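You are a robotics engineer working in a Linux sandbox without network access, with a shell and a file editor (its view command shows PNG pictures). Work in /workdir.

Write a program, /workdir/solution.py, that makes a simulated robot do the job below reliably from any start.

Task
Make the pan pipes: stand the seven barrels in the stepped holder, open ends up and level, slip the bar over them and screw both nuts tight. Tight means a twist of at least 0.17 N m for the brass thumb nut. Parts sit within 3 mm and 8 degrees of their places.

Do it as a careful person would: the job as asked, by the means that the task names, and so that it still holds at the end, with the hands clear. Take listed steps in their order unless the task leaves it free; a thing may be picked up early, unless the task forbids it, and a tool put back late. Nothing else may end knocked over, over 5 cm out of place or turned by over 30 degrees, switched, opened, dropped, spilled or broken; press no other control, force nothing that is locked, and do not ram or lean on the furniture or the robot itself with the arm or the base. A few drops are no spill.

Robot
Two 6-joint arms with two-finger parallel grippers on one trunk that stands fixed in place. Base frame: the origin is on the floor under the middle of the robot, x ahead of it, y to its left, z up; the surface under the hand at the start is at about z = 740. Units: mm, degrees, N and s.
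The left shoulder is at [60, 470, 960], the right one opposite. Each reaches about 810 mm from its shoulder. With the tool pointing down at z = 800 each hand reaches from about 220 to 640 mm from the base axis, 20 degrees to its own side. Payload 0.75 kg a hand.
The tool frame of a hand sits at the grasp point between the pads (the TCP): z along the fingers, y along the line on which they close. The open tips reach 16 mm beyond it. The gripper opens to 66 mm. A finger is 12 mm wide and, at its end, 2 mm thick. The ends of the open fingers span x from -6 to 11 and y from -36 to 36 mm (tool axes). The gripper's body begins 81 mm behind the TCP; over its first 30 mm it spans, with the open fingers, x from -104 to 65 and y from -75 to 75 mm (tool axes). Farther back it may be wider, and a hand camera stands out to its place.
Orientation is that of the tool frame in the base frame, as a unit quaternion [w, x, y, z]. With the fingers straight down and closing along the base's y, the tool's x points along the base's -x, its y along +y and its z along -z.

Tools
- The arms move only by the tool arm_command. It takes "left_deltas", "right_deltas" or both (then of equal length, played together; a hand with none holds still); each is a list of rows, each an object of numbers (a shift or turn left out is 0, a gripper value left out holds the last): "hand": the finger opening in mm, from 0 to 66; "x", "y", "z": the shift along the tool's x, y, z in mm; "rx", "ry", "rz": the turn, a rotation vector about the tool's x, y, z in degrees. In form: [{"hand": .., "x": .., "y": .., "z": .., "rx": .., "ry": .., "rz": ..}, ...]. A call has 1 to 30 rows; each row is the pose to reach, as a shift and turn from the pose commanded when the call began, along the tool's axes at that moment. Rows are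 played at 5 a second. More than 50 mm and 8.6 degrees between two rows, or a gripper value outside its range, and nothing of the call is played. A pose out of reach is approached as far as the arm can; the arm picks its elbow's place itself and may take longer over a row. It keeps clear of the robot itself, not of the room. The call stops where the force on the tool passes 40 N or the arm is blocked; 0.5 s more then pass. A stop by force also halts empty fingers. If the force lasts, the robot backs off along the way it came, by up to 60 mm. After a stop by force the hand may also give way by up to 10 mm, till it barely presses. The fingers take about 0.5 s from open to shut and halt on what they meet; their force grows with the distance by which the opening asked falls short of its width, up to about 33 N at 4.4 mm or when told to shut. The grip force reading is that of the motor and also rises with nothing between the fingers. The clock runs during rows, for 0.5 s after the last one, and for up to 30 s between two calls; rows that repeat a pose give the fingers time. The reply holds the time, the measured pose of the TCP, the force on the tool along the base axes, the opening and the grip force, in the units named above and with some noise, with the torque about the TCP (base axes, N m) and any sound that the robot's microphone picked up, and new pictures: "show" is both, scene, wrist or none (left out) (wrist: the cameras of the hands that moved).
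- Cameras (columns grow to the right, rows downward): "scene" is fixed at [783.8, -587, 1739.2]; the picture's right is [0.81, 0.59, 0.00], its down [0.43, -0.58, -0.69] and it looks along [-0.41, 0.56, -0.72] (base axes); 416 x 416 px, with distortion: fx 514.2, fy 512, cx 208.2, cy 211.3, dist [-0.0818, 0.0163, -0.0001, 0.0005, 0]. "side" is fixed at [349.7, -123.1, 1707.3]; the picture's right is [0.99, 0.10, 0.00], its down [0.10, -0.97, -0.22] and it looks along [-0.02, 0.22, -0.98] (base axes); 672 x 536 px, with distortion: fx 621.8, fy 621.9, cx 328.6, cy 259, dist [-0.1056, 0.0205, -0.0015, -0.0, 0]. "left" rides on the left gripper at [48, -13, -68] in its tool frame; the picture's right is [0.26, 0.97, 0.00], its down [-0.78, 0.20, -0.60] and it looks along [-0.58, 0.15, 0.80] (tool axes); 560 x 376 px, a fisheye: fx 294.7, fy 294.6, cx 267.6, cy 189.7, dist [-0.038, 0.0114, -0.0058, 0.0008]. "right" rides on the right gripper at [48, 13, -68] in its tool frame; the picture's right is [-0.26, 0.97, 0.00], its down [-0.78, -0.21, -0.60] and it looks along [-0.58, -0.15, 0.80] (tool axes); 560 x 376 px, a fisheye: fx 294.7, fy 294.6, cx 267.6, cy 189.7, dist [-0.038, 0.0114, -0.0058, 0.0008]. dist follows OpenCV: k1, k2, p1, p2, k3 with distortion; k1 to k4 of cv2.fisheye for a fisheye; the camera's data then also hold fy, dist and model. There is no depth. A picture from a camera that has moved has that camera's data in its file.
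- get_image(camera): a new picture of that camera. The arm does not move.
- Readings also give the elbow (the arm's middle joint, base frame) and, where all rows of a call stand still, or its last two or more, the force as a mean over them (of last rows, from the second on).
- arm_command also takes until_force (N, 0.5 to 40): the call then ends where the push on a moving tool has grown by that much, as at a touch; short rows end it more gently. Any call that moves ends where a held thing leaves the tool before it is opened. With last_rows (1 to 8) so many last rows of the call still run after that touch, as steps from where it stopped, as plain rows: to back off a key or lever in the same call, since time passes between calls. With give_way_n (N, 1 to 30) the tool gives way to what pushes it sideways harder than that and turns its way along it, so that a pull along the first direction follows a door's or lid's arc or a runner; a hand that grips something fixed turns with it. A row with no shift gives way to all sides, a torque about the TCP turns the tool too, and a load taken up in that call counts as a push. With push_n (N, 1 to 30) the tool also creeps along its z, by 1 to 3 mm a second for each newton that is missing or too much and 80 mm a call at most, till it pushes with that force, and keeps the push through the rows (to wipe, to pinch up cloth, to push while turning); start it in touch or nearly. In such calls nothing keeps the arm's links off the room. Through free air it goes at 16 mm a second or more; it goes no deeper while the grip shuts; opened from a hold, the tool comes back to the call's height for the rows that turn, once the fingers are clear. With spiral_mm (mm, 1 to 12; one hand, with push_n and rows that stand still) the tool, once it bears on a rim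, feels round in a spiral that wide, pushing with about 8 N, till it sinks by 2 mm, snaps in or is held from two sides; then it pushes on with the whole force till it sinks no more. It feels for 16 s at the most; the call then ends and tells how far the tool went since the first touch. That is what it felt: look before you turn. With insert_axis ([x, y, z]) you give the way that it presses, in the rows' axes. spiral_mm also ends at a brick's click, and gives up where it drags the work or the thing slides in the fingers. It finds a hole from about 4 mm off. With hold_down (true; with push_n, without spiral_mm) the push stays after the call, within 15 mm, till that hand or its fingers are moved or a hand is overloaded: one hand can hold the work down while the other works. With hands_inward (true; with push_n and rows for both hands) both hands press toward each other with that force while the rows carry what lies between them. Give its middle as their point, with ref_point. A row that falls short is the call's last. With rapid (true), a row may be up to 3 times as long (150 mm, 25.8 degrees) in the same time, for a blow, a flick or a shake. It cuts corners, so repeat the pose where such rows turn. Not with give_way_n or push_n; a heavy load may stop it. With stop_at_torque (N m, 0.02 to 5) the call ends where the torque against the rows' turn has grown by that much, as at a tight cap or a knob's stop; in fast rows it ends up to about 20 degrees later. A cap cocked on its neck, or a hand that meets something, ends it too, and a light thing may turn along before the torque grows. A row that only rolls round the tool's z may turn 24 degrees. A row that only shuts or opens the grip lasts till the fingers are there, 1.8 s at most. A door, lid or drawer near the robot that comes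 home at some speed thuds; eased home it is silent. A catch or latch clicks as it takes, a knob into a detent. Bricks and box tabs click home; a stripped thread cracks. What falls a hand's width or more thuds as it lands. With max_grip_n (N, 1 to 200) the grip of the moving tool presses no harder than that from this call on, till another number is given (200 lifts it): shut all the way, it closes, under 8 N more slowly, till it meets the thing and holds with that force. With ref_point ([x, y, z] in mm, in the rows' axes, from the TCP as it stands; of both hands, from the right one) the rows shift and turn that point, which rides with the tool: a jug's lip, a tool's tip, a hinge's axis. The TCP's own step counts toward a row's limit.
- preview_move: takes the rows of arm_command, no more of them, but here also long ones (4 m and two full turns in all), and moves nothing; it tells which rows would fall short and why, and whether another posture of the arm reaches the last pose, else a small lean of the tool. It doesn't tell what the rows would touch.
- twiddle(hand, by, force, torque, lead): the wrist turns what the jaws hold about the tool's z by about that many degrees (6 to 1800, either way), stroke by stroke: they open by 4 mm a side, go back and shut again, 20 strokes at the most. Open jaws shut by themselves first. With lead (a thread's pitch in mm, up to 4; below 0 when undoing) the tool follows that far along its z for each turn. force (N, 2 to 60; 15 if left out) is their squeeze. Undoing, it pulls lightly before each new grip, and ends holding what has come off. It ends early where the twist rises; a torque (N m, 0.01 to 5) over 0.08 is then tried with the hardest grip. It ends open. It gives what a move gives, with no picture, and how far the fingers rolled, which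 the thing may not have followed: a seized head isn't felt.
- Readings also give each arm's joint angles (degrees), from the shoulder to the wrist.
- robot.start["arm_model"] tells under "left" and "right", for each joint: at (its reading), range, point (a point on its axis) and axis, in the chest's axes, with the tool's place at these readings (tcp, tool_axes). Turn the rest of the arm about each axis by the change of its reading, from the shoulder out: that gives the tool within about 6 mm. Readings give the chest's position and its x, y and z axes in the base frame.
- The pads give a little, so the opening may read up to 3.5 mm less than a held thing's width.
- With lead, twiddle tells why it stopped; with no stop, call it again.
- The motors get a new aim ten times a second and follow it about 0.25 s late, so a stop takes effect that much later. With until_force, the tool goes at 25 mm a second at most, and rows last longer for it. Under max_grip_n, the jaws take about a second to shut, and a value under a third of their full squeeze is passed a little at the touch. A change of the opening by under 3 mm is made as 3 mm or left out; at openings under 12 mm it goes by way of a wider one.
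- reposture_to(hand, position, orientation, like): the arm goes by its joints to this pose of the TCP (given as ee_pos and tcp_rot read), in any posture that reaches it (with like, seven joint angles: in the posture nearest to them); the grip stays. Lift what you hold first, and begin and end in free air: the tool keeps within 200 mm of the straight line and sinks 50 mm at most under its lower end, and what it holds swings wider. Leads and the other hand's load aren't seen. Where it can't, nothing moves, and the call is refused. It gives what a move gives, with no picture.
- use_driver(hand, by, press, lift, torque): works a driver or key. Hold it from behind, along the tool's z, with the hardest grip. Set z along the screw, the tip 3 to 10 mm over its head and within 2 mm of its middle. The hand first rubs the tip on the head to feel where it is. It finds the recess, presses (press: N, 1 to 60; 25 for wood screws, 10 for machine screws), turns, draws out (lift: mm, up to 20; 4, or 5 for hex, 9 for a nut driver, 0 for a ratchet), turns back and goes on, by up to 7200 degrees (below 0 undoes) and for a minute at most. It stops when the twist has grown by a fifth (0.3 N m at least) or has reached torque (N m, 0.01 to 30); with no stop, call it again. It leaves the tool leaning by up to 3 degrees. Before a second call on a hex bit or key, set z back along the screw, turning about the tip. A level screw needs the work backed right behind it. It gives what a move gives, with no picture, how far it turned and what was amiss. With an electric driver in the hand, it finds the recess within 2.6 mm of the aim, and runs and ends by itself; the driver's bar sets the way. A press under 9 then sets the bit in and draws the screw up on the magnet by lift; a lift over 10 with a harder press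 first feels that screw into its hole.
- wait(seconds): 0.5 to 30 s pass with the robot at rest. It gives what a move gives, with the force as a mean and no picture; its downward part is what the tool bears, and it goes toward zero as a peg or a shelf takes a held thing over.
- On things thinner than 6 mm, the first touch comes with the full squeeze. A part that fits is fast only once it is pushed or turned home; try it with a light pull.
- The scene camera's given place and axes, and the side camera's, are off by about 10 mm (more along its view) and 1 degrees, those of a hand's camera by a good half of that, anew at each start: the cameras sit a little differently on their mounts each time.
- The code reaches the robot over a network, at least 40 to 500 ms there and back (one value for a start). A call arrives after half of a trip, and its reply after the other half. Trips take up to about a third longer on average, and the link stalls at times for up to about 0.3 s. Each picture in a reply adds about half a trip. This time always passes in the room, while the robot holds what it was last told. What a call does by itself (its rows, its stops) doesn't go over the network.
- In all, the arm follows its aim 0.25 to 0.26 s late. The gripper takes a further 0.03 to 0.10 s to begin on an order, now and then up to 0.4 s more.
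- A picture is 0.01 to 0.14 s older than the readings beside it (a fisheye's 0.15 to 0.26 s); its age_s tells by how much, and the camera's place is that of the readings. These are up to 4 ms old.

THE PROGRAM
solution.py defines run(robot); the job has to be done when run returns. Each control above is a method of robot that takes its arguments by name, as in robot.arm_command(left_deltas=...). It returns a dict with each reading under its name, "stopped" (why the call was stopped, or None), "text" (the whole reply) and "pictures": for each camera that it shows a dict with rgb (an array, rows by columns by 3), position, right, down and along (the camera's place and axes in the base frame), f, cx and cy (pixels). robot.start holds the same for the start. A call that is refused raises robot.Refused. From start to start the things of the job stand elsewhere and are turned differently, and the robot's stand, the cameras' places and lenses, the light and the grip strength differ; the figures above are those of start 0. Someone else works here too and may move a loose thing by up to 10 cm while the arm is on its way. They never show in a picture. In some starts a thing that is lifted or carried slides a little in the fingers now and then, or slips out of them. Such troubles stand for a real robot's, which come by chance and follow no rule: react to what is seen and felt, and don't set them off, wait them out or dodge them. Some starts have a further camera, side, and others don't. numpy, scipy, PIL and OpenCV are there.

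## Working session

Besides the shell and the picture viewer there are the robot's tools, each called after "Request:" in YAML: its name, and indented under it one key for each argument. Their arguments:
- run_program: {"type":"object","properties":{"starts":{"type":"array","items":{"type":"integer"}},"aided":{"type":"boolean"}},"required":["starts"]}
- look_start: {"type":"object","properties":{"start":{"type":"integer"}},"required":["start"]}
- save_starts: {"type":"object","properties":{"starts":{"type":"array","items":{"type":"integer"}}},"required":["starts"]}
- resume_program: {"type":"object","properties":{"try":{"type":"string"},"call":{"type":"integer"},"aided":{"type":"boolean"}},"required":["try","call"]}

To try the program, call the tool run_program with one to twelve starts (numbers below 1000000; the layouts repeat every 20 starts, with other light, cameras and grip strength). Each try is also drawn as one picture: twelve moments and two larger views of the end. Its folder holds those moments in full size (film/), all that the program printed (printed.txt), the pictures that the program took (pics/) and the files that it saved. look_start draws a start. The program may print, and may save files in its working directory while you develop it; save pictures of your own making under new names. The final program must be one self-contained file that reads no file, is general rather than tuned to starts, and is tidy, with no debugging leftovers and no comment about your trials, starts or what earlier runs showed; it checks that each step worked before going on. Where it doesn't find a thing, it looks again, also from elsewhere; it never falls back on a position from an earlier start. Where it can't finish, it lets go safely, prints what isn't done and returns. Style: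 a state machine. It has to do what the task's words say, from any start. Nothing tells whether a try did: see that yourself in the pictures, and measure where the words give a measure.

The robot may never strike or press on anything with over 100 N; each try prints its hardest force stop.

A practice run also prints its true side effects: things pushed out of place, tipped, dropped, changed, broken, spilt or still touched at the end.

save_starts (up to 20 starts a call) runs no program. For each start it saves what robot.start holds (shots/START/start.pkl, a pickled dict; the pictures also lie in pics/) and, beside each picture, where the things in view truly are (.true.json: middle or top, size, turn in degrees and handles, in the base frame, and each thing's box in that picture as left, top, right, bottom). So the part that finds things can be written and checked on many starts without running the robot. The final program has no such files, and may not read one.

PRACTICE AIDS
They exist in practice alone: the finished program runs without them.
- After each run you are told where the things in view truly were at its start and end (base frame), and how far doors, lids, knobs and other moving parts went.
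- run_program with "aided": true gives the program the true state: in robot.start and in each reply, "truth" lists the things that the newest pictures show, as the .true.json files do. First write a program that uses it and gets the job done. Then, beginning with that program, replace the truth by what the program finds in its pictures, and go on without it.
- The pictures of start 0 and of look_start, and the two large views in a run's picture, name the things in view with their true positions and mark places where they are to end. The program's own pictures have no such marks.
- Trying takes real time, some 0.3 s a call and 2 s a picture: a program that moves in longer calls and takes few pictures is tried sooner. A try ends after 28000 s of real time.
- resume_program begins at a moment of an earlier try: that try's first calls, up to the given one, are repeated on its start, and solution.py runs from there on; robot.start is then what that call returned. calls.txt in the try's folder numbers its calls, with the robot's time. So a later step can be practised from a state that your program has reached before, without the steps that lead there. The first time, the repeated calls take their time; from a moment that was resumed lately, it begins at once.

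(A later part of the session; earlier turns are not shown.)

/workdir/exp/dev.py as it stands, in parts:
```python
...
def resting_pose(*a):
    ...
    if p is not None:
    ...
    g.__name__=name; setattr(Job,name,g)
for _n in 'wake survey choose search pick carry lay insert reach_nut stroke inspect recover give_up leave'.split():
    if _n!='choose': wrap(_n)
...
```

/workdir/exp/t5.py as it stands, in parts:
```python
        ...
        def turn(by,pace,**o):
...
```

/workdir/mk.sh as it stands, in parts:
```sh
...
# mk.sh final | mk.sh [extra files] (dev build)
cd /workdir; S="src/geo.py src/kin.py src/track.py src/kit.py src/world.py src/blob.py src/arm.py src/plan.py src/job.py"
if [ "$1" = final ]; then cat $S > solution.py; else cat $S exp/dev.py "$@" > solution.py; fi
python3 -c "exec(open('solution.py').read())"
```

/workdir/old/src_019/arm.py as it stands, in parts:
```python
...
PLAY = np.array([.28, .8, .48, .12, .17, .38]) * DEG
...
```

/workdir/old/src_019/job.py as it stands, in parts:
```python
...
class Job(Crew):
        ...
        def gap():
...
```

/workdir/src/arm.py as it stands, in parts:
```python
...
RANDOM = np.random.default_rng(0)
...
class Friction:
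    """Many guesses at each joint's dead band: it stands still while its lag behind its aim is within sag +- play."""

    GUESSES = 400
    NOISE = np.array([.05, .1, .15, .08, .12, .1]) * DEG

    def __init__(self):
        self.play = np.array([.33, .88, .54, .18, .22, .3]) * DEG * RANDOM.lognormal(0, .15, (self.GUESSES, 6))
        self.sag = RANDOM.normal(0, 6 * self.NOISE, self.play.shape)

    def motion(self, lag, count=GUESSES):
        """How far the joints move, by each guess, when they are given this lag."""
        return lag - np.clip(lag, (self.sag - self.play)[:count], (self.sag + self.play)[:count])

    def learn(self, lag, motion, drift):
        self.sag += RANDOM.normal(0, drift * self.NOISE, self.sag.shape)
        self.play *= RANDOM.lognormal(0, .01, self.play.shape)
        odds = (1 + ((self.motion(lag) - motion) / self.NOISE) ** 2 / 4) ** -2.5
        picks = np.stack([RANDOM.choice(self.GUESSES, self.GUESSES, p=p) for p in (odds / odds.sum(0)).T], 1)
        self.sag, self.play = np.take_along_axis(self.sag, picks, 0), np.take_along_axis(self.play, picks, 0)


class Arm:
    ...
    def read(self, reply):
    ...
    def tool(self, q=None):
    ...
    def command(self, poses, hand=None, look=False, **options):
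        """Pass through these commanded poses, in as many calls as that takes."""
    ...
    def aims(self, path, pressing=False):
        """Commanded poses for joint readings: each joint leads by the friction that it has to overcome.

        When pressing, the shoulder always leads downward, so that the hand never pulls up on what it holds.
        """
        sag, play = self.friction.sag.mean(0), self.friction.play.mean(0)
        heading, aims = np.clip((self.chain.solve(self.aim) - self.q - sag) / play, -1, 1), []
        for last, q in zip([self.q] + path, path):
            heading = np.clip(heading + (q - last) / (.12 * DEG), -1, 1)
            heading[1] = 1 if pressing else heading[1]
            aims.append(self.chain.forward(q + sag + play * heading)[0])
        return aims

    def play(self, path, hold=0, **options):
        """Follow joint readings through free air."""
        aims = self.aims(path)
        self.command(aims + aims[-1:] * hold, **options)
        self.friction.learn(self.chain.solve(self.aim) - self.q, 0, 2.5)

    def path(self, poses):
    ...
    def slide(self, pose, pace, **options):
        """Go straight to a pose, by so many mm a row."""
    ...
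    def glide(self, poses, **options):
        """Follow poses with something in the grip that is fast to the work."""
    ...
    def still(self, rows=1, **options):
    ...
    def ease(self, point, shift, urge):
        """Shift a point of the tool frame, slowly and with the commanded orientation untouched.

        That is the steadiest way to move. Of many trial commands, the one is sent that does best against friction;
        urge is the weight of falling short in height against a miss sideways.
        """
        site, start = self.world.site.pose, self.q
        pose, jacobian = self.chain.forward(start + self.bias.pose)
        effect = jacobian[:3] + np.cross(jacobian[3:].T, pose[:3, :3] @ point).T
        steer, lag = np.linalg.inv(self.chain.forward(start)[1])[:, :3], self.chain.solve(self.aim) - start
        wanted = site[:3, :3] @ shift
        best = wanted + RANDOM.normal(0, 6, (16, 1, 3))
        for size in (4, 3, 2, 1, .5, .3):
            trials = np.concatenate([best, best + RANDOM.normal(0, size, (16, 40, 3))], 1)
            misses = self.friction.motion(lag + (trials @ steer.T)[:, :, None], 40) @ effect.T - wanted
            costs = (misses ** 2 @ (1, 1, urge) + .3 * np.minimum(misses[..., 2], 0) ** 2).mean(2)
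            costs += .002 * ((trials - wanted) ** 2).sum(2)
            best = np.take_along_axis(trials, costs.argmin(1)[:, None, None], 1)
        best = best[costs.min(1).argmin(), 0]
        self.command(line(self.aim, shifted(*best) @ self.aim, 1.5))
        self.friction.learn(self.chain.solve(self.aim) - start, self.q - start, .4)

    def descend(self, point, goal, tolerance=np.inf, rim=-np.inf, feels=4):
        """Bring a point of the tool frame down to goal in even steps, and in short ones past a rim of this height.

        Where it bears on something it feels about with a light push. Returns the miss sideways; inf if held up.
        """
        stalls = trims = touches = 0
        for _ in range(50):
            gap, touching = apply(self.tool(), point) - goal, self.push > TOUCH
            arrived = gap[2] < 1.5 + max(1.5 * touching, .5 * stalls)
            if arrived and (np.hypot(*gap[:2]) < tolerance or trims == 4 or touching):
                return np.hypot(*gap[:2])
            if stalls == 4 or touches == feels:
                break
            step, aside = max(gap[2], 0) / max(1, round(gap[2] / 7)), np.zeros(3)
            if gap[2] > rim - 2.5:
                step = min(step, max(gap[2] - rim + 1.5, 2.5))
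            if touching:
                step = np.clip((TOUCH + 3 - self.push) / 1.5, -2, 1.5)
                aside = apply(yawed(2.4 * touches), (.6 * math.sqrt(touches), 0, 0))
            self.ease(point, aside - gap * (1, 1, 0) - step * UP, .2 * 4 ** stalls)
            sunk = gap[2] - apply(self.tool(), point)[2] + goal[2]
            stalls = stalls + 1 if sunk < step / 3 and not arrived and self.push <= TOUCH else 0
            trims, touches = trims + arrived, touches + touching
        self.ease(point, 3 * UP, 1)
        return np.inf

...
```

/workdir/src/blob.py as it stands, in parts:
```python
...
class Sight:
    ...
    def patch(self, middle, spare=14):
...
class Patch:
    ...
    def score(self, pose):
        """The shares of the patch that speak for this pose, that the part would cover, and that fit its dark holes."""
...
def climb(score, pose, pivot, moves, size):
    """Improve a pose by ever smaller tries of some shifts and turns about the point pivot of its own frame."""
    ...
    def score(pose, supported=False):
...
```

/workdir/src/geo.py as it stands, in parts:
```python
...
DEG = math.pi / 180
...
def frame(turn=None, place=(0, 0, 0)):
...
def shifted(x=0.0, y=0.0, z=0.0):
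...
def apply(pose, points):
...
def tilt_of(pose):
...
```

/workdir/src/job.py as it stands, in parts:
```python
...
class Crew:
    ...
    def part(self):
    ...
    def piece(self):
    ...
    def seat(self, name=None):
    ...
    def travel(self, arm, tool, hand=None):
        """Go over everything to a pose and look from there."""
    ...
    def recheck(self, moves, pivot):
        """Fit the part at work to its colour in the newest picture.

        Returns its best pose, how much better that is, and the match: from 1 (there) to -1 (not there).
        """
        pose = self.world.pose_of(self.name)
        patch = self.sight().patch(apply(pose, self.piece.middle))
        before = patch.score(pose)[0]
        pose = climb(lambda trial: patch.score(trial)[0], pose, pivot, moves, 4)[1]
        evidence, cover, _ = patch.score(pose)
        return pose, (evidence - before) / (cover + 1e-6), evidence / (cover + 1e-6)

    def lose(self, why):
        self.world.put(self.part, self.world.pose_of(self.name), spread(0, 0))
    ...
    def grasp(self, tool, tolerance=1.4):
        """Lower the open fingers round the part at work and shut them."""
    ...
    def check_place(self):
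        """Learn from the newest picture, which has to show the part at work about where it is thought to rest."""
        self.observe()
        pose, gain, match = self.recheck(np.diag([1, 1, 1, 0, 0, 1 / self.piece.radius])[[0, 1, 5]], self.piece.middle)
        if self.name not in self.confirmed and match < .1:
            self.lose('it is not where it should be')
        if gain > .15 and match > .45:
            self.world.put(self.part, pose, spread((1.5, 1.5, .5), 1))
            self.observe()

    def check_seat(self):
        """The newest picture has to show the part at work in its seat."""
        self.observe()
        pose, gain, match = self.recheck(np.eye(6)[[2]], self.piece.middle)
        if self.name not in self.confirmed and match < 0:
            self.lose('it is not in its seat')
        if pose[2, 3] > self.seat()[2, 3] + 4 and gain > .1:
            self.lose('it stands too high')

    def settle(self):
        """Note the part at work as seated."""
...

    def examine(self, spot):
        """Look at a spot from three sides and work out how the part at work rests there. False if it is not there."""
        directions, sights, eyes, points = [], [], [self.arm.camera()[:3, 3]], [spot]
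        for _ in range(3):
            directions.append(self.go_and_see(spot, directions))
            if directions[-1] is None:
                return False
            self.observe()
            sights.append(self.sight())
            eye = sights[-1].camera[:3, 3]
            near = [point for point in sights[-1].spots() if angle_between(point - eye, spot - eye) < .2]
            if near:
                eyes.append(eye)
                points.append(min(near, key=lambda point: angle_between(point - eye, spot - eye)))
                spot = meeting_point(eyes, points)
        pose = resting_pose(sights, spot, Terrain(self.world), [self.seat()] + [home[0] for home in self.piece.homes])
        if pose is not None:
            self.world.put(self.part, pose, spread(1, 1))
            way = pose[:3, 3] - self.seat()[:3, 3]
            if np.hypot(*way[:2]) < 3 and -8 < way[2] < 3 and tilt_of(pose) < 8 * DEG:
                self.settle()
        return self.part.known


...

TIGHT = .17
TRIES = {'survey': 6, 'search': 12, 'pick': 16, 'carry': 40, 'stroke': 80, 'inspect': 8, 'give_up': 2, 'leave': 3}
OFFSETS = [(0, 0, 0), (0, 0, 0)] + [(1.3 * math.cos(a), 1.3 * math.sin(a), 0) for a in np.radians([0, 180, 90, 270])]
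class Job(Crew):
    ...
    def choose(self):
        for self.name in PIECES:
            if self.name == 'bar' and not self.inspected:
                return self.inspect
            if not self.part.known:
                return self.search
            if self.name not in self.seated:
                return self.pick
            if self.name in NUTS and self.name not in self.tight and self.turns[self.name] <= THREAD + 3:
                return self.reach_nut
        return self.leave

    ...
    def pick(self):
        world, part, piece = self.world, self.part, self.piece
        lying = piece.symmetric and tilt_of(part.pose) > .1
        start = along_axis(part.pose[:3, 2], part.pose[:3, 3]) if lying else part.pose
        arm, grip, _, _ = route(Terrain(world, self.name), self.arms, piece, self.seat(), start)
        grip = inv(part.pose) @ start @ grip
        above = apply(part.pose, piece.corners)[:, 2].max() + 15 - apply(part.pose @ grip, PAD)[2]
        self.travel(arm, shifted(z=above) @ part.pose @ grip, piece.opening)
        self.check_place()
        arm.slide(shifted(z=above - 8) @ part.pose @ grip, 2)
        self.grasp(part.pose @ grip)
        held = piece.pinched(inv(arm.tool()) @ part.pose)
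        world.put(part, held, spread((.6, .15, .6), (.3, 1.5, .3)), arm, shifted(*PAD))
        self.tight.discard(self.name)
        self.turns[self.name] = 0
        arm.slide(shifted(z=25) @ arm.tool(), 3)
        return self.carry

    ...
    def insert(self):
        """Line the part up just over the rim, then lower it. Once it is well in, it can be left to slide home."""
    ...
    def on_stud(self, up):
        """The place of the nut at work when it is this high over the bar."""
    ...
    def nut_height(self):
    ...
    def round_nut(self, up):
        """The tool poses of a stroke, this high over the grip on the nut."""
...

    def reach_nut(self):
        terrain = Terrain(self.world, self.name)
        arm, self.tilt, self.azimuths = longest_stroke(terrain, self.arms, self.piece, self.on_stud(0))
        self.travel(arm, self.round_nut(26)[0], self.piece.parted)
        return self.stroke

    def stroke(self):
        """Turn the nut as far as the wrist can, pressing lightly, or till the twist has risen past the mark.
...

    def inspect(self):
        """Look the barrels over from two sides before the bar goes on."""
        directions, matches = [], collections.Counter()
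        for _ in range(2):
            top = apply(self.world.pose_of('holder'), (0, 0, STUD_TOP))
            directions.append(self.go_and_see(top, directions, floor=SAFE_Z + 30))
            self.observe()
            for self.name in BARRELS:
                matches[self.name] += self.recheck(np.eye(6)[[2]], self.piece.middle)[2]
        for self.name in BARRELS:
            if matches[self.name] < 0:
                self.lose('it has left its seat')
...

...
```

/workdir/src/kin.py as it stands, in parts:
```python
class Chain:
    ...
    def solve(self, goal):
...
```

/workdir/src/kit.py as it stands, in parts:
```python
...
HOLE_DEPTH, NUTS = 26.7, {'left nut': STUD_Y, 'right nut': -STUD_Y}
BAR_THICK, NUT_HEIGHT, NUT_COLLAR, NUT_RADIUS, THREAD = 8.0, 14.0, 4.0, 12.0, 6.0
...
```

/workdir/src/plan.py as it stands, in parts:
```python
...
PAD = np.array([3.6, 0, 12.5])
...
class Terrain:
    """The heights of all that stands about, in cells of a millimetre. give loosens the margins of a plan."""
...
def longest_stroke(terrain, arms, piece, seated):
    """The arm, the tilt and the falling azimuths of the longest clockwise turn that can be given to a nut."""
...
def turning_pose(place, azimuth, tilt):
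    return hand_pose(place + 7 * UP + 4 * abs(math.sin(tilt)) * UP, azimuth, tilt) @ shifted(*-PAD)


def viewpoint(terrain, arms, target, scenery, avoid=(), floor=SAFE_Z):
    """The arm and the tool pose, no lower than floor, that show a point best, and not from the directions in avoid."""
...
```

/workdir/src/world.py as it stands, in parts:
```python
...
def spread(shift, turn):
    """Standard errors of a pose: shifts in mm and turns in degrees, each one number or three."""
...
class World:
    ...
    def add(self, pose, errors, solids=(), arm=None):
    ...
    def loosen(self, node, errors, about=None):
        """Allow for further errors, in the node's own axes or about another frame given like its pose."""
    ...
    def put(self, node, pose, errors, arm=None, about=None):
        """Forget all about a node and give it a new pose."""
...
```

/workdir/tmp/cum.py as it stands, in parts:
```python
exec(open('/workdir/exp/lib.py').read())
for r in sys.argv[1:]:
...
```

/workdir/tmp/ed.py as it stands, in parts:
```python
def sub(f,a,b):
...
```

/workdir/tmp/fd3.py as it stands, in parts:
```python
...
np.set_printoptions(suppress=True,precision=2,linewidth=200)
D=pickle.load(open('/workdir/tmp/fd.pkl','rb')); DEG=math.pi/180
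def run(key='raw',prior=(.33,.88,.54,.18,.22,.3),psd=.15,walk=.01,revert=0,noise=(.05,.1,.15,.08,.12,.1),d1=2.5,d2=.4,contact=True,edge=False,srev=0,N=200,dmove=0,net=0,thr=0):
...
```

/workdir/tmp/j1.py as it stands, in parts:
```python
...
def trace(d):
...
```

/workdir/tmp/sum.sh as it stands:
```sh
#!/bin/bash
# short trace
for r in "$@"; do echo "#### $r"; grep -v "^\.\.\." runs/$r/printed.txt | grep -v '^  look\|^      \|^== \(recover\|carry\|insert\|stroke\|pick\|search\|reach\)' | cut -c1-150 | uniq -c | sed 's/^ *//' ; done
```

```bash
cd /workdir && cat src/track.py src/blob.py; cat exp/x_tight.py
```

```text
# ---------------------------------------------------------------- finding modelled edges in pictures

PAINT = {'table': (188, 188, 153), 'board': (86, 115, 128), 'ply': (157, 154, 117), 'block': (128, 110, 79),
         'bar': (137, 114, 88), 'hole': (38, 34, 22), 'steel': (150, 155, 160), 'label': (205, 215, 212),
         'finger': (42, 46, 44), 'glare': (255, 255, 215), 'brass': (150, 135, 48), 'pink': (165, 110, 134),
         'purple': (100, 72, 140), 'blue': (58, 86, 148), 'green': (59, 128, 71), 'yellow': (160, 148, 44),
         'orange': (165, 105, 39), 'red': (138, 60, 46)}
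PAINTS = list(PAINT)
SHADES = np.log(np.array(list(PAINT.values()), float) + 8)
GLOSSY = PAINTS.index('pink')


class Solid:
    """A convex piece: a prism given by the corners of its two ends, or a cylinder along z."""

    def __init__(self, paint, corners=None, centre=None, radius=0, half=0, traced=True):
        self.paint, self.traced = PAINTS.index(paint), traced
        self.round = corners is None
        if self.round:
            self.centre, self.radius, self.half = np.array(centre, float), radius, half
            self.reach = math.hypot(radius, half)
            turns = np.arange(16) * math.pi / 8
            self.corners = self.centre + [(radius * math.cos(a), radius * math.sin(a), z)
                                          for z in (-half, half) for a in turns]
            return
        self.corners = np.array(corners, float)
        self.centre = self.corners.mean(0)
        self.reach = np.linalg.norm(self.corners - self.centre, axis=1).max()
        n = len(self.corners) // 2
        ring = [(i, (i + 1) % n) for i in range(n)]
        self.links = np.array(ring + [(a + n, b + n) for a, b in ring] + [(i, i + n) for i in range(n)])
        a, b, c = self.corners[np.array([(0, 1, 2), (n, n + 1, n + 2)] + [(i, j, j + n) for i, j in ring]).T]
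        normals = unit(np.cross(b - a, c - a))
        self.normals = normals * np.sign(((a - self.centre) * normals).sum(1))[:, None]
        self.offsets = (a * self.normals).sum(1)

    def hit(self, eye, rays):
        """Distance at which each ray enters the solid; inf where it misses."""
        if self.round:
            o = eye - self.centre
            a = np.maximum((rays[:, :2] ** 2).sum(1), 1e-12)
            b = rays[:, :2] @ o[:2]
            disc = b * b - a * (o[:2] @ o[:2] - self.radius ** 2)
            root = np.sqrt(np.maximum(disc, 0))
            caps = (np.array([-self.half, self.half]) - o[2]) / (rays[:, 2:] + 1e-12)
            near = np.maximum((-b - root) / a, caps.min(1))
            far = np.where(disc > 0, np.minimum((-b + root) / a, caps.max(1)), -np.inf)
        else:
            slope = rays @ self.normals.T + 1e-12
            at = (self.offsets - self.normals @ eye) / slope
            near, far = np.where(slope < 0, at, -np.inf).max(1), np.where(slope > 0, at, np.inf).min(1)
        return np.where((near < far) & (near > 0), near, np.inf)

    def outline(self, eye, pitch):
        """Points and directions along the edges, about pitch radians apart as seen from eye.

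        The sheen of a glossy tube blurs its flanks inward, so these points are numbered in opposite pairs.
        """
        step = max(pitch * np.linalg.norm(self.centre - eye), .5)
        points, tangents, pairs, ends = [], [], [], []
        if self.round:
            n = max(12, int(4 * math.pi * self.radius / step))
            turns = (np.arange(n) + .5) * 2 * math.pi / n
            ring = np.stack([np.cos(turns), np.sin(turns), 0 * turns], 1)
            for z in [self.half] if self.half < .1 else [self.half, -self.half]:
                points.append(self.centre + ring * self.radius + [0, 0, z])
                tangents.append(np.cross(UP, ring))
                pairs.append(np.zeros(n, int))
            o = eye - self.centre
            if math.hypot(o[0], o[1]) > self.radius * 1.05 and self.half >= .1:
                for side in (-1, 1):
                    a = math.atan2(o[1], o[0]) + side * math.acos(self.radius / math.hypot(o[0], o[1]))
                    p = self.centre + self.radius * np.array([math.cos(a), math.sin(a), 0])
                    ends.append((p - UP * self.half, p + UP * self.half))
        else:
            ends = self.corners[self.links]
        for a, b in ends:
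            n = max(1, min(48, int(np.linalg.norm(b - a) / step + 1e-6)))
            points.append(a + ((np.arange(n) + .5) / n)[:, None] * (b - a))
            tangents.append(np.tile(unit(b - a), (n, 1)))
            pairs.append(np.arange(1, n + 1) * (self.paint >= GLOSSY))
        return np.vstack(points), np.vstack(tangents), np.concatenate(pairs)


def box(paint, xs, ys, zs, traced=True):
    ring = [(xs[0], ys[0]), (xs[1], ys[0]), (xs[1], ys[1]), (xs[0], ys[1])]
    return Solid(paint, [(x, y, z) for z in zs for x, y in ring], traced=traced)


def cylinder(paint, x, y, zs, radius, traced=True):
    return Solid(paint, centre=(x, y, (zs[0] + zs[1]) / 2), radius=radius, half=(zs[1] - zs[0]) / 2, traced=traced)


def opening(x, y, z, radius, traced=True):
    return cylinder('hole', x, y, (z - .03, z + .03), radius, traced)


def cast(parts, rays):
    """Depth, paint and part index of the first thing on each camera ray. A part is (pose in the camera, solids)."""
    depth, paint, owner = np.full(len(rays), np.inf), np.zeros(len(rays), int), np.full(len(rays), -1)
    for index, (pose, solids) in enumerate(parts):
        eye, local = inv(pose)[:3, 3], rays @ pose[:3, :3]
        for solid in solids:
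            way = solid.centre - eye
            gap = way @ way - solid.reach ** 2
            near = np.flatnonzero(local @ way > math.sqrt(gap)) if gap > 0 else np.arange(len(rays))
            if len(near):
                at = solid.hit(eye, local[near])
                first = at < depth[near]
                near = near[first]
                depth[near], paint[near], owner[near] = at[first], solid.paint, index
    return depth, paint, owner


class Edges:
    """Visible edge points of some parts, with the colour step to be expected across each."""

    def __init__(self, view, parts, wanted, pitch):
        found = [(np.zeros((0, 3)), np.zeros((0, 3)), np.zeros(0, int), np.zeros(0, int))]
        for index in wanted:
            pose, solids = parts[index]
            for solid in solids:
                if solid.traced:
                    p, t, pair = solid.outline(inv(pose)[:3, 3], pitch)
                    found.append((apply(pose, p), t @ pose[:3, :3].T, np.full(len(p), index),
                                  np.where(pair, pair + 50 * index, 0)))
        self.point, tangent, self.owner, self.pair = (np.concatenate(a) for a in zip(*found))
        self.pixel = view.project(self.point)
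        self.normal = unit(view.project(self.point + tangent * .1) - self.pixel)[:, ::-1] * [1, -1]
        self.keep(view.sees(self.point))
        self.keep(cast(parts, unit(self.point))[0] > np.linalg.norm(self.point, axis=1) - 1.5)
        across = self.pixel[:, None] + self.normal[:, None] * np.array([-3, -.6, .6, 3])[:, None]
        _, paint, owner = (a.reshape(-1, 4) for a in cast(parts, view.rays(across.reshape(-1, 2))))
        glaring = view.glare(self.pixel[:, None] + self.normal[:, None] * np.array([-4, -4, 4, 4])[:, None])
        paint[glaring & (paint == PAINTS.index('brass'))] = PAINTS.index('glare')
        self.paints = paint[:, 1:3]
        stark = np.isin(self.paints, [PAINTS.index(name) for name in ('hole', 'finger', 'glare')]).any(1) & (self.pair == 0)
        step = SHADES[paint[:, 1]] - SHADES[paint[:, 2]]
        self.weights = unit(step - np.where(stark, 0, .85 + .15 * (self.pair > 0))[:, None] * step.mean(1)[:, None])
        self.contrast = (step * self.weights).sum(1)
        outer, outer_owner = paint[:, [0, 3]], owner[:, [0, 3]]
        rim = (outer == PAINTS.index('hole')) & (outer_owner == owner[:, 1:3]) & (self.paints >= GLOSSY)
        clean = ((outer == self.paints) | rim).all(1)
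        own = (owner[:, 1:3] == self.owner[:, None]).any(1)
        self.keep(clean & own & (self.contrast > .2) & (paint != PAINTS.index('steel')).all(1))
        self.keep((self.pair == 0) | (np.bincount(self.pair, minlength=1)[self.pair] == 2))

    def keep(self, which):
        for name, values in vars(self).items():
            setattr(self, name, values[which])

    def paired(self, values):
        """These values, with those of each pair of points replaced by their mean."""
        sums = np.zeros((self.pair.max() + 1,) + values.shape[1:])
        np.add.at(sums, self.pair, values)
        return np.where((self.pair > 0).reshape((-1,) + (1,) * (values.ndim - 1)), sums[self.pair] / 2, values)

    def search(self, view, reach):
        """Offset along each normal of the matching step within about reach pixels, and whether there is one."""
        soft = self.pair > 0
        reach = reach + 1.5 * soft
        steps = np.arange(-math.ceil(reach.max()) - 4, math.ceil(reach.max()) + 4.01, .5)
        lines = self.pixel[:, None] + self.normal[:, None] * steps[:, None]
        side = self.normal[:, None, ::-1] * [1.3, -1.3]
        colours = sum(sample(view.rgb, lines + k * side) for k in (-1, 0, 1)) / 3
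        shade = (np.log(colours + 8) * self.weights[:, None]).sum(2)
        drop = np.where(soft[:, None], shade[:, 3:-13] - shade[:, 13:-3], shade[:, 5:-11] - shade[:, 11:-5])
        drop /= self.contrast[:, None]
        rows, away = np.arange(len(drop)), abs(steps[8:-8]) / reach[:, None]
        best = (np.minimum(drop, 1 + .1 * drop) * np.exp(-.35 * away ** 2) * (away <= 1)).argmax(1)
        found = (drop[rows, best] > .25) & (abs(steps[best + 8]) < reach - .5)
        near = colours[rows[:, None], best[:, None] + np.arange(17)]
        change = near[:, 2:4].sum(1) - near[:, -4:-2].sum(1)
        mix = (near * (change - soft[:, None] * change.mean(1, keepdims=True))[:, None]).sum(2)
        slope = (mix[:, :-2] - mix[:, 2:]) * (abs(np.arange(-7, 8)) <= 5 + 2 * soft[:, None])
        slope = np.maximum(slope - .4 * slope.max(1, keepdims=True), 0) + 1e-9
        offset = steps[best + 8] + slope @ np.arange(-3.5, 3.6, .5) / slope.sum(1)
        return self.paired(offset), self.paired(found * 1.0) == 1

    def slopes(self, view):
        """How each point's offset along its normal changes with a shift and turn in the camera's frame."""
        moved = view.project(self.point[:, None] + np.eye(3) * .01) - self.pixel[:, None]
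        slopes = (moved * self.normal[:, None]).sum(2) / .01
        return self.paired(np.hstack([slopes, np.cross(self.point, slopes)]))

    def best_of(self, view, steps):
        """Of some shifts and turns in the camera's frame, the one that lays the edges best on the picture."""
        shade, scores = cv2.GaussianBlur(np.log(view.rgb + 8), (0, 0), 2), []
        for some in np.array_split(steps, len(steps) // 400 + 1):
            pixels = view.project(self.point @ rot(some[:, 3:]).transpose(0, 2, 1) + some[:, None, :3])
            drop = sample(shade, pixels - self.normal * 4) - sample(shade, pixels + self.normal * 4)
            scores.append(np.clip((drop * self.weights).sum(2) / self.contrast, -.6, .6).mean(1))
        return steps[np.concatenate(scores).argmax()]


# ---------------------------------------------------------------- finding a loose part by its colour

TONE_AXES = unit([[1, -1, 0], [1, 1, -2], [1, 1, 1]])
TONES = SHADES @ TONE_AXES.T


def misfit(hues, paint, palest, deepest):
    """From 0 to 1: how far each hue is from the paint's, within this range of its saturation."""
    strength = np.clip((hues * paint).sum(-1) / (paint ** 2).sum(-1), palest, deepest)
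    return np.clip(np.linalg.norm(hues - paint * strength[:, None], axis=1) / .13 - .25, 0, 1)


class Sight:
    """A hand picture, its camera's pose, the known things before it, and the part that is sought."""

    def __init__(self, view, camera, parts, piece):
        self.view, self.camera, self.parts, self.piece = view, camera, parts, piece

    def shows(self, points):
        points = apply(inv(self.camera), points)
        distances = np.linalg.norm(points, axis=1)
        return self.view.sees(points) & (distances < 420) & (cast(self.parts, unit(points))[0] > distances)

    def patch(self, middle, spare=14):
        point = apply(inv(self.camera), middle)
        half = 1.15 * self.view.focus[0] * math.atan((self.piece.radius + spare) / np.linalg.norm(point))
        return Patch(self, self.view.project(point) - half, (2 * half, 2 * half), half / (28 if self.piece.small else 50))

    def spots(self):
        """Places where enough of the part's paint shows."""
        patch, spots = Patch(self, np.zeros(2), self.view.rgb.shape[1::-1], 2), []
        mask = (patch.evidence > .4).reshape(patch.pixels.shape[:2]).astype(np.uint8)
        mask = cv2.morphologyEx(cv2.morphologyEx(mask, cv2.MORPH_OPEN, np.ones((2, 2))), cv2.MORPH_CLOSE, np.ones((5, 5)))
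        count, labels = cv2.connectedComponents(mask)
        for label in range(1, count):
            inside = labels.ravel() == label
            ray = self.camera[:3, :3] @ unit(patch.rays[inside].mean(0))
            if ray[2] < -.3:
                distance = min(np.median(patch.depth[inside]), -self.camera[2, 3] / ray[2]) + 8 / ray[2]
                if inside.sum() * (2 * distance / self.view.focus[0]) ** 2 > 8 * self.piece.radius:
                    spots.append(self.camera[:3, 3] + ray * distance)
        return spots


class Patch:
    """Some pixels of a sight, and how far each speaks for the part's paint rather than for the known things there."""

    def __init__(self, sight, corner, size, stride):
        view, self.camera, self.solids = sight.view, sight.camera, sight.piece.solids
        self.pixels = corner + np.stack(np.meshgrid(*[np.arange(0, n, stride) for n in size]), -1)
        self.rays = view.rays(self.pixels.reshape(-1, 2))
        self.depth, behind, _ = cast(sight.parts, self.rays)
        tones = np.log(sample(cv2.GaussianBlur(view.rgb, (0, 0), .8), self.pixels).reshape(-1, 3) + 8) @ TONE_AXES.T
        hue, expected, own = tones[:, :2], TONES[behind, :2], TONES[self.solids[0].paint, :2]
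        plain = np.linalg.norm(hue - expected, axis=1) < .1
        if plain.sum() > 100:
            hue = hue - np.median((hue - expected)[plain], 0)
        palest = np.interp(tones[:, 2], (9, 9.25), (.52, .3))
        against, toward = misfit(hue, expected, .7, 1.3), misfit(hue, own, palest, 1.8)
        self.usable = view.sees(self.rays * 100) & ~np.isin(behind, [PAINTS.index('steel'), PAINTS.index('finger')])
        self.usable &= ~view.glare(self.pixels).ravel()
        self.evidence = (against - toward) * self.usable
        sure = self.evidence > .5
        self.dark = np.clip(2 * (np.median(tones[sure, 2]) - tones[:, 2]) - 1.5, -1, 1) if sure.any() else 0 * sure

    def score(self, pose):
        """The shares of the patch that speak for this pose, that the part would cover, and that fit its dark holes."""
        depth, paint, _ = cast([(inv(self.camera) @ pose, self.solids)], self.rays)
        shown = (depth < self.depth + 3) & self.usable
        hole = shown & (paint == PAINTS.index('hole'))
        return np.array([self.evidence[shown].sum(), shown.sum(), self.dark[hole].sum()]) / len(shown)


def climb(score, pose, pivot, moves, size):
    """Improve a pose by ever smaller tries of some shifts and turns about the point pivot of its own frame."""
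    best = score(pose)
    while size > .25:
        start = best
        for move in np.vstack([moves, -moves]) * size:
            about = frame(None, apply(pose, pivot))
            trial = about @ twist(move) @ inv(about) @ pose
            value = score(trial)
            if value > best:
                best, pose = value, trial
        if best == start:
            size /= 2
    return best, pose


def meeting_point(eyes, points):
    """The point nearest to the lines from these eyes through these points."""
    across = [np.eye(3) - .99 * np.outer(ray, ray) for ray in unit(np.subtract(points, eyes))]
    return np.linalg.solve(sum(across), sum(a @ point for a, point in zip(across, points)))


def resting_pose(sights, spot, terrain, berths):
    """The pose at rest, maybe one of the berths, that explains these sights best; None if no pose does."""
    piece = sights[0].piece
    patches = [sight.patch(spot) for sight in sights]

    def gap(pose):
        corners = apply(pose, piece.corners)
        return (corners[:, 2] - terrain.under(corners)).min()

    def score(pose, supported=False):
        evidence, cover, holes = sum(patch.score(pose) for patch in patches)
        return evidence + holes - (0 if supported else .02 * min(abs(gap(pose)), 8) * cover)

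    moves = np.diag([1, 1, 1] + [1 / piece.radius] * 3)
    poses = [frame(turn, spot) @ shifted(*-piece.middle) for turn in piece.attitudes]
    fits = [(1.06 * score(pose, True), pose) for pose in berths]
    for pose in poses[:2] + sorted(poses[2:], key=score)[-5:]:
        fits.append(climb(score, pose, piece.middle, moves, 4))
        if abs(math.sin(2 * tilt_of(pose))) < .01:
            value, level = climb(score, shifted(z=-gap(pose)) @ pose, piece.middle, moves[[0, 1, 5]], 4)
            fits.append((1.06 * value, level))
    pose = max(fits, key=lambda fit: fit[0])[1]
    evidence, cover, _ = sum(patch.score(pose) for patch in patches)
    stray = sum(np.maximum(patch.evidence, 0).mean() for patch in patches) - evidence
    return pose if evidence > max(.4 * cover, .7 * stray) and gap(pose) < 15 else None



RESUME=('027_start2',350)
def nut_truth(job):
    o=job.robot.log[-1][2]; c=apply(job.world.site.pose,job.on_stud(0))
    return [(t['yaw'],t['centre']) for t in o.get('truth') or [] if 'nut' in t['name'] and np.hypot(*(t['centre']-c)[:2])<20]
def report(job,tag):
    s=job.arm; o=job.robot.log[-1][2]; w,x,y,z=o[s.side+'_tcp_rot']; R=Rotation.from_quat([x,y,z,w]).as_matrix()
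    print(f"   {tag} torque {-R[:,2]@o[s.side+'_moment']:.3f} F {o[s.side+'_force']} w {s.width} g {o[s.side+'_grip_force']} q6 {s.q[5]/DEG:.1f} lag6 {(s.chain.solve(s.aim)-s.q)[5]/DEG:.2f}",'nut in tool',apply(inv(s.tool()),job.on_stud(9)),nut_truth(job))
def short(job,xc,up,total,step=4):
    arm=job.arm; az=job.azimuths[0]
    pose=lambda u: hand_pose(job.on_stud(7+u),az,0)@shifted(-xc,0,-PAD[2])
    arm.slide(pose(26),4,hold=2,look=True); job.observe(); arm.slide(pose(14),3)
    job.grasp(pose(up),1); print(f'-- short xc {xc} up {up}'); report(job,'grip')
    arm.command([arm.chain.forward(arm.q+arm.friction.sag.mean(0))[0]]*2); report(job,'neutral')
    a0=arm.aim
    for k in range(step,total+1,step):
        arm.command([a0@yawed(k*DEG)]*2); report(job,f'{k:3d}')
    arm.still(3,hand=32); report(job,'open')
    arm.slide(shifted(z=26)@arm.tool(),4)
def stroke(job):
    arm=job.arm; poses=job.round_nut(-2)
    job.observe(); arm.slide(job.round_nut(14)[0],3); job.grasp(job.round_nut(0)[0],2)
    arm.glide(poses[1:61]); arm.still(3,hand=32); arm.slide(shifted(z=26)@arm.tool(),4)
    arm.play(arm.path(job.round_nut(26)[60::-1]),hold=2,look=True)
    for xc,up,total in ((1.5,0,100),(1.5,0,40),(3.6,0,40),(0,0,40),(1.5,-2.5,40),(1.5,3,40),(1.5,0,40)):
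        try: short(job,xc,up,total)
        except Trouble as t:
            print('trouble',t); arm.still(3,hand=32); arm.slide(shifted(z=26)@arm.tool(),4)
Job.stroke=stroke
```

```bash
cd /workdir && mkdir -p old/src_027 && cp src/*.py old/src_027/ && cat > tmp/e29.py <<'EOF'
import sys; sys.path.insert(0,'/workdir/tmp')
from ed import sub
A='src/arm.py'; J='src/job.py'; P='src/plan.py'
sub(A,"""    NOISE = np.array([.05, .1, .15, .08, .12, .1]) * DEG

    def __init__(self):
        self.play = np.array([.33, .88, .54, .18, .22, .3]) * DEG * RANDOM.lognormal(0, .15, (self.GUESSES, 6))
""","""    PLAY = np.array([.32, .83, .47, .15, .18, .28]) * DEG
    NOISE = np.array([.05, .12, .18, .09, .14, .11]) * DEG

    def __init__(self):
        self.play = self.PLAY * RANDOM.lognormal(0, .15, (self.GUESSES, 6))
""")
sub(A,"RANDOM.lognormal(0, .01, self.play.shape)","RANDOM.lognormal(0, .03, self.play.shape) * (self.PLAY / self.play) ** .05")
sub(A,"""        When pressing, the shoulder always leads downward, so that the hand never pulls up on what it holds.""",
"""        When pressing, the shoulder never leads upward, so that the hand doesn't pull up on what it holds.""")
sub(A,"heading[1] = 1 if pressing else heading[1]","heading[1] = max(heading[1], 0) if pressing else heading[1]")
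sub(A,"""        aims = self.aims(path)
        self.command(aims + aims[-1:] * hold, **options)
        self.friction.learn(self.chain.solve(self.aim) - self.q, 0, 2.5)
""","""        aims, start = self.aims(path), self.q
        self.command(aims + aims[-1:] * hold, **options)
        self.friction.learn(self.chain.solve(self.aim) - start, self.q - start, 2.5)
""")
sub(A,"self.q - start, .4)","self.q - start, .6)")
sub(A,"""            if arrived and (np.hypot(*gap[:2]) < tolerance or trims == 4 or touching):
""","""            if arrived and (np.hypot(*gap[:2]) < tolerance and gap[2] > -3 or trims == 4 or touching):
""")
sub(A,"""            if gap[2] > rim - 2.5:
                step = min(step, max(gap[2] - rim + 1.5, 2.5))
""","""            if gap[2] < -3:
                step = gap[2] + 1
            elif gap[2] > rim - 2.5:
                step = min(step, max(gap[2] - rim + 1.5, 2.5))
""")
sub(P,"azimuth, tilt) @ shifted(*-PAD)\n\n\ndef viewpoint","azimuth, tilt) @ shifted(-2.5, 0, -PAD[2])\n\n\ndef viewpoint")
sub(J,"""        before = patch.score(pose)[0]
        pose = climb(lambda trial: patch.score(trial)[0], pose, pivot, moves, 4)[1]
        evidence, cover, _ = patch.score(pose)
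        return pose, (evidence - before) / (cover + 1e-6), evidence / (cover + 1e-6)
""","""        before = patch.score(pose)
        pose = climb(lambda trial: patch.score(trial)[0], pose, pivot, moves, 4)[1]
        after = patch.score(pose)
        cover = max(before[1], after[1], 1e-3)
        return pose, (after[0] - before[0]) / cover, after[0] / cover
""")
sub(J,"if self.name not in self.confirmed and match < 0:","if self.name not in self.confirmed and match < .1:")
sub(J,"if matches[self.name] < 0:","if matches[self.name] < .2:")
sub(J,"def examine(self, spot):","def examine(self, spot, again=True):")
sub(J,"""        pose = resting_pose(sights, spot, Terrain(self.world), [self.seat()] + [home[0] for home in self.piece.homes])
        if pose is not None:
            self.world.put(self.part, pose, spread(1, 1))
            way = pose[:3, 3] - self.seat()[:3, 3]
            if np.hypot(*way[:2]) < 3 and -8 < way[2] < 3 and tilt_of(pose) < 8 * DEG:
                self.settle()
        return self.part.known
""","""        likely = [self.seat(), self.part.pose] + [home[0] for home in self.piece.homes]
        pose = resting_pose(sights, spot, Terrain(self.world), likely)
        if pose is None:
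            return False
        middle = apply(pose, self.piece.middle)
        if again and np.linalg.norm(middle - spot) > 12:
            return self.examine(middle, False)
        self.world.put(self.part, pose, spread(1, 1))
        way = middle - apply(self.seat(), self.piece.middle)
        if np.hypot(*way[:2]) < 4 and -9 < way[2] < 3 and (self.name in NUTS or tilt_of(pose) < 8 * DEG):
            self.part.pose = shifted(z=way[2]) @ self.seat()
            self.settle()
        return True
""")
s=open('/workdir/'+J).read()
a=s.index("    def reach_nut(self):"); b=s.index("    def inspect(self):")
s=s[:a]+'''    def nearly_down(self):
        return self.turns[self.name] > THREAD - .25 or self.stops[self.name] > 1

    def grip_nut(self, up, tolerance):
        self.world.put(self.part, frame(None, self.on_stud(self.nut_height())), spread((.2, .2, 1), .2))
        self.check_seat()
        self.arm.slide(self.round_nut(14)[0], 3)
        self.grasp(self.round_nut(up)[0], tolerance)

    def stroke_done(self):
        """How many steps of the stroke the hand has come."""
        return int(np.argmax([np.trace(pose[:3, :3].T @ self.arm.tool()[:3, :3]) for pose in self.round_nut(0)]))

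    def turn_nut(self, up, steps, **options):
        """Go on with the stroke, and count the turn. Tells whether the nut's twist stopped it."""
        first = self.stroke_done()
        try:
            self.arm.glide(self.round_nut(up)[first + 1:first + 1 + steps], **options)
        except Stopped as stop:
            if 'torque' not in str(stop):
                raise
            return True
        finally:
            turned = (self.azimuths[first] - self.azimuths[self.stroke_done()]) / (2 * math.pi)
            self.part.pose = frame(None, self.on_stud(self.nut_height() - turned))
            self.turns[self.name] += turned
            self.world.loosen(self.world.site, spread((1, 1, 0), (0, 0, .3)))
        return False

    def release_nut(self, next_stroke):
        self.arm.still(3, hand=self.piece.parted)
        self.arm.slide(shifted(z=26) @ self.arm.tool(), 4)
        if next_stroke is None:
            return self.choose
        self.arm.play(self.arm.path(self.round_nut(26)[self.stroke_done()::-1]), hold=2, look=True)
        return next_stroke

    def reach_nut(self):
        """Bring a hand over the nut: for long strokes or, once the nut is nearly down, for short and slow ones."""
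        terrain = Terrain(self.world, self.name)
        arm, self.tilt, self.azimuths = longest_stroke(terrain, self.arms, self.piece, self.on_stud(0))
        if self.nearly_down():
            self.azimuths = np.arange(self.azimuths[-15:][0], self.azimuths[-1], -2 * DEG)
        self.travel(arm, self.round_nut(26)[0], self.piece.parted)
        return self.tighten if self.nearly_down() else self.spin

    def spin(self):
        """Run the nut down by one long stroke, pressing lightly."""
        name = self.name
        self.grip_nut(0, 2)
        to_go = (THREAD - .15 - self.turns[name]) * 2 * math.pi / (self.azimuths[0] - self.azimuths[1])
        stopped = self.turn_nut(-2, math.ceil(to_go), stop_at_torque=1.06 * TIGHT)
        self.stops[name] = self.stops[name] + 1 if stopped and self.stroke_done() < 8 else 0
        return self.release_nut(None if self.nearly_down() else self.spin)

    def tighten(self):
        """Turn the nut till the twist passes the mark, and a little farther, since the wrist springs back at a stop.

        It is tight when it has had its turns and stops stroke after stroke.
        """
        name, third = self.name, len(self.azimuths) // 3
        self.grip_nut(1, 1.5)
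        if self.turn_nut(1, 2 * third, stop_at_torque=1.06 * TIGHT):
            self.stops[name] += 1
            self.turn_nut(1, third)
        else:
            self.stops[name] = max(self.stops[name] - 1, 0)
        if self.stops[name] >= (3 if self.turns[name] > THREAD else 6):
            self.tight.add(name)
        going_on = name not in self.tight and self.nearly_down() and self.turns[name] <= MOST_TURNS
        return self.release_nut(self.tighten if going_on else None)

'''+s[b:]
s=s.replace("self.turns[self.name] <= THREAD + 3:\n                return self.reach_nut","self.turns[self.name] <= MOST_TURNS:\n                return self.reach_nut")
s=s.replace("TIGHT = .17\n","TIGHT, MOST_TURNS = .17, THREAD + 2\n").replace("'stroke': 80,","'spin': 80, 'tighten': 50,")
s=s.replace("        self.turns[self.name] = 0\n","        self.turns[self.name] = self.stops[self.name] = 0\n")
open('/workdir/'+J,'w').write(s)
sub('exp/dev.py','reach_nut stroke inspect','reach_nut spin tighten inspect')
sub('tmp/sum.sh','stroke','spin\\|tighten')
EOF
python3 tmp/e29.py && ./mk.sh && cat tmp/cum.py
```

```text
exec(open('/workdir/exp/lib.py').read())
for r in sys.argv[1:]:
    try: L=unstream(f'/workdir/runs/{r}/log.pkl')
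    except Exception as e: print(r,e); continue
    tr=L[0][2].get('truth')
    if not tr: print(r,'unaided'); continue
    h=np.array([t for t in tr if 'holder' in t['name']][0]['centre'],float)
    for sgn in (1,-1):
        seq=[]
        for i,(n,k,o) in enumerate(L):
            for t in o.get('truth') or []:
                c=np.array(t['centre'])
                if 'nut' in t['name'] and np.hypot(*(c-h-(0,88*sgn,0))[:2])<9 and 855<c[2]<864.5:
                    side='left' if 'left_deltas' in k else 'right'
                    tq=None
                    if side+'_moment' in o:
                        w,x,y,z=o[side+'_tcp_rot']; R=Rotation.from_quat([x,y,z,w]).as_matrix(); tq=-R[:,2]@o[side+'_moment']
                    seq.append((i,t['yaw'],c[2],tq,o.get(side+'_grip_width'),o.get(side+'_grip_force'),o.get('stopped')))
        if not seq: continue
        cum=0; out=[]; 
        for a,b in zip(seq,seq[1:]):
            d=(a[1]-b[1]+90)%360-90; cum+=d
            if b[4] and b[4]<26 and cum>1850: out.append(f"{cum:.0f}[{b[1]:.0f}]:{b[3]:.2f}{'S' if b[6] else ''}")
        print(r,sgn,'yaw0',seq[0][1],'z0',seq[0][2],'grip',max(s[5] or 0 for s in seq),'total',cum,' '.join(out))
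```

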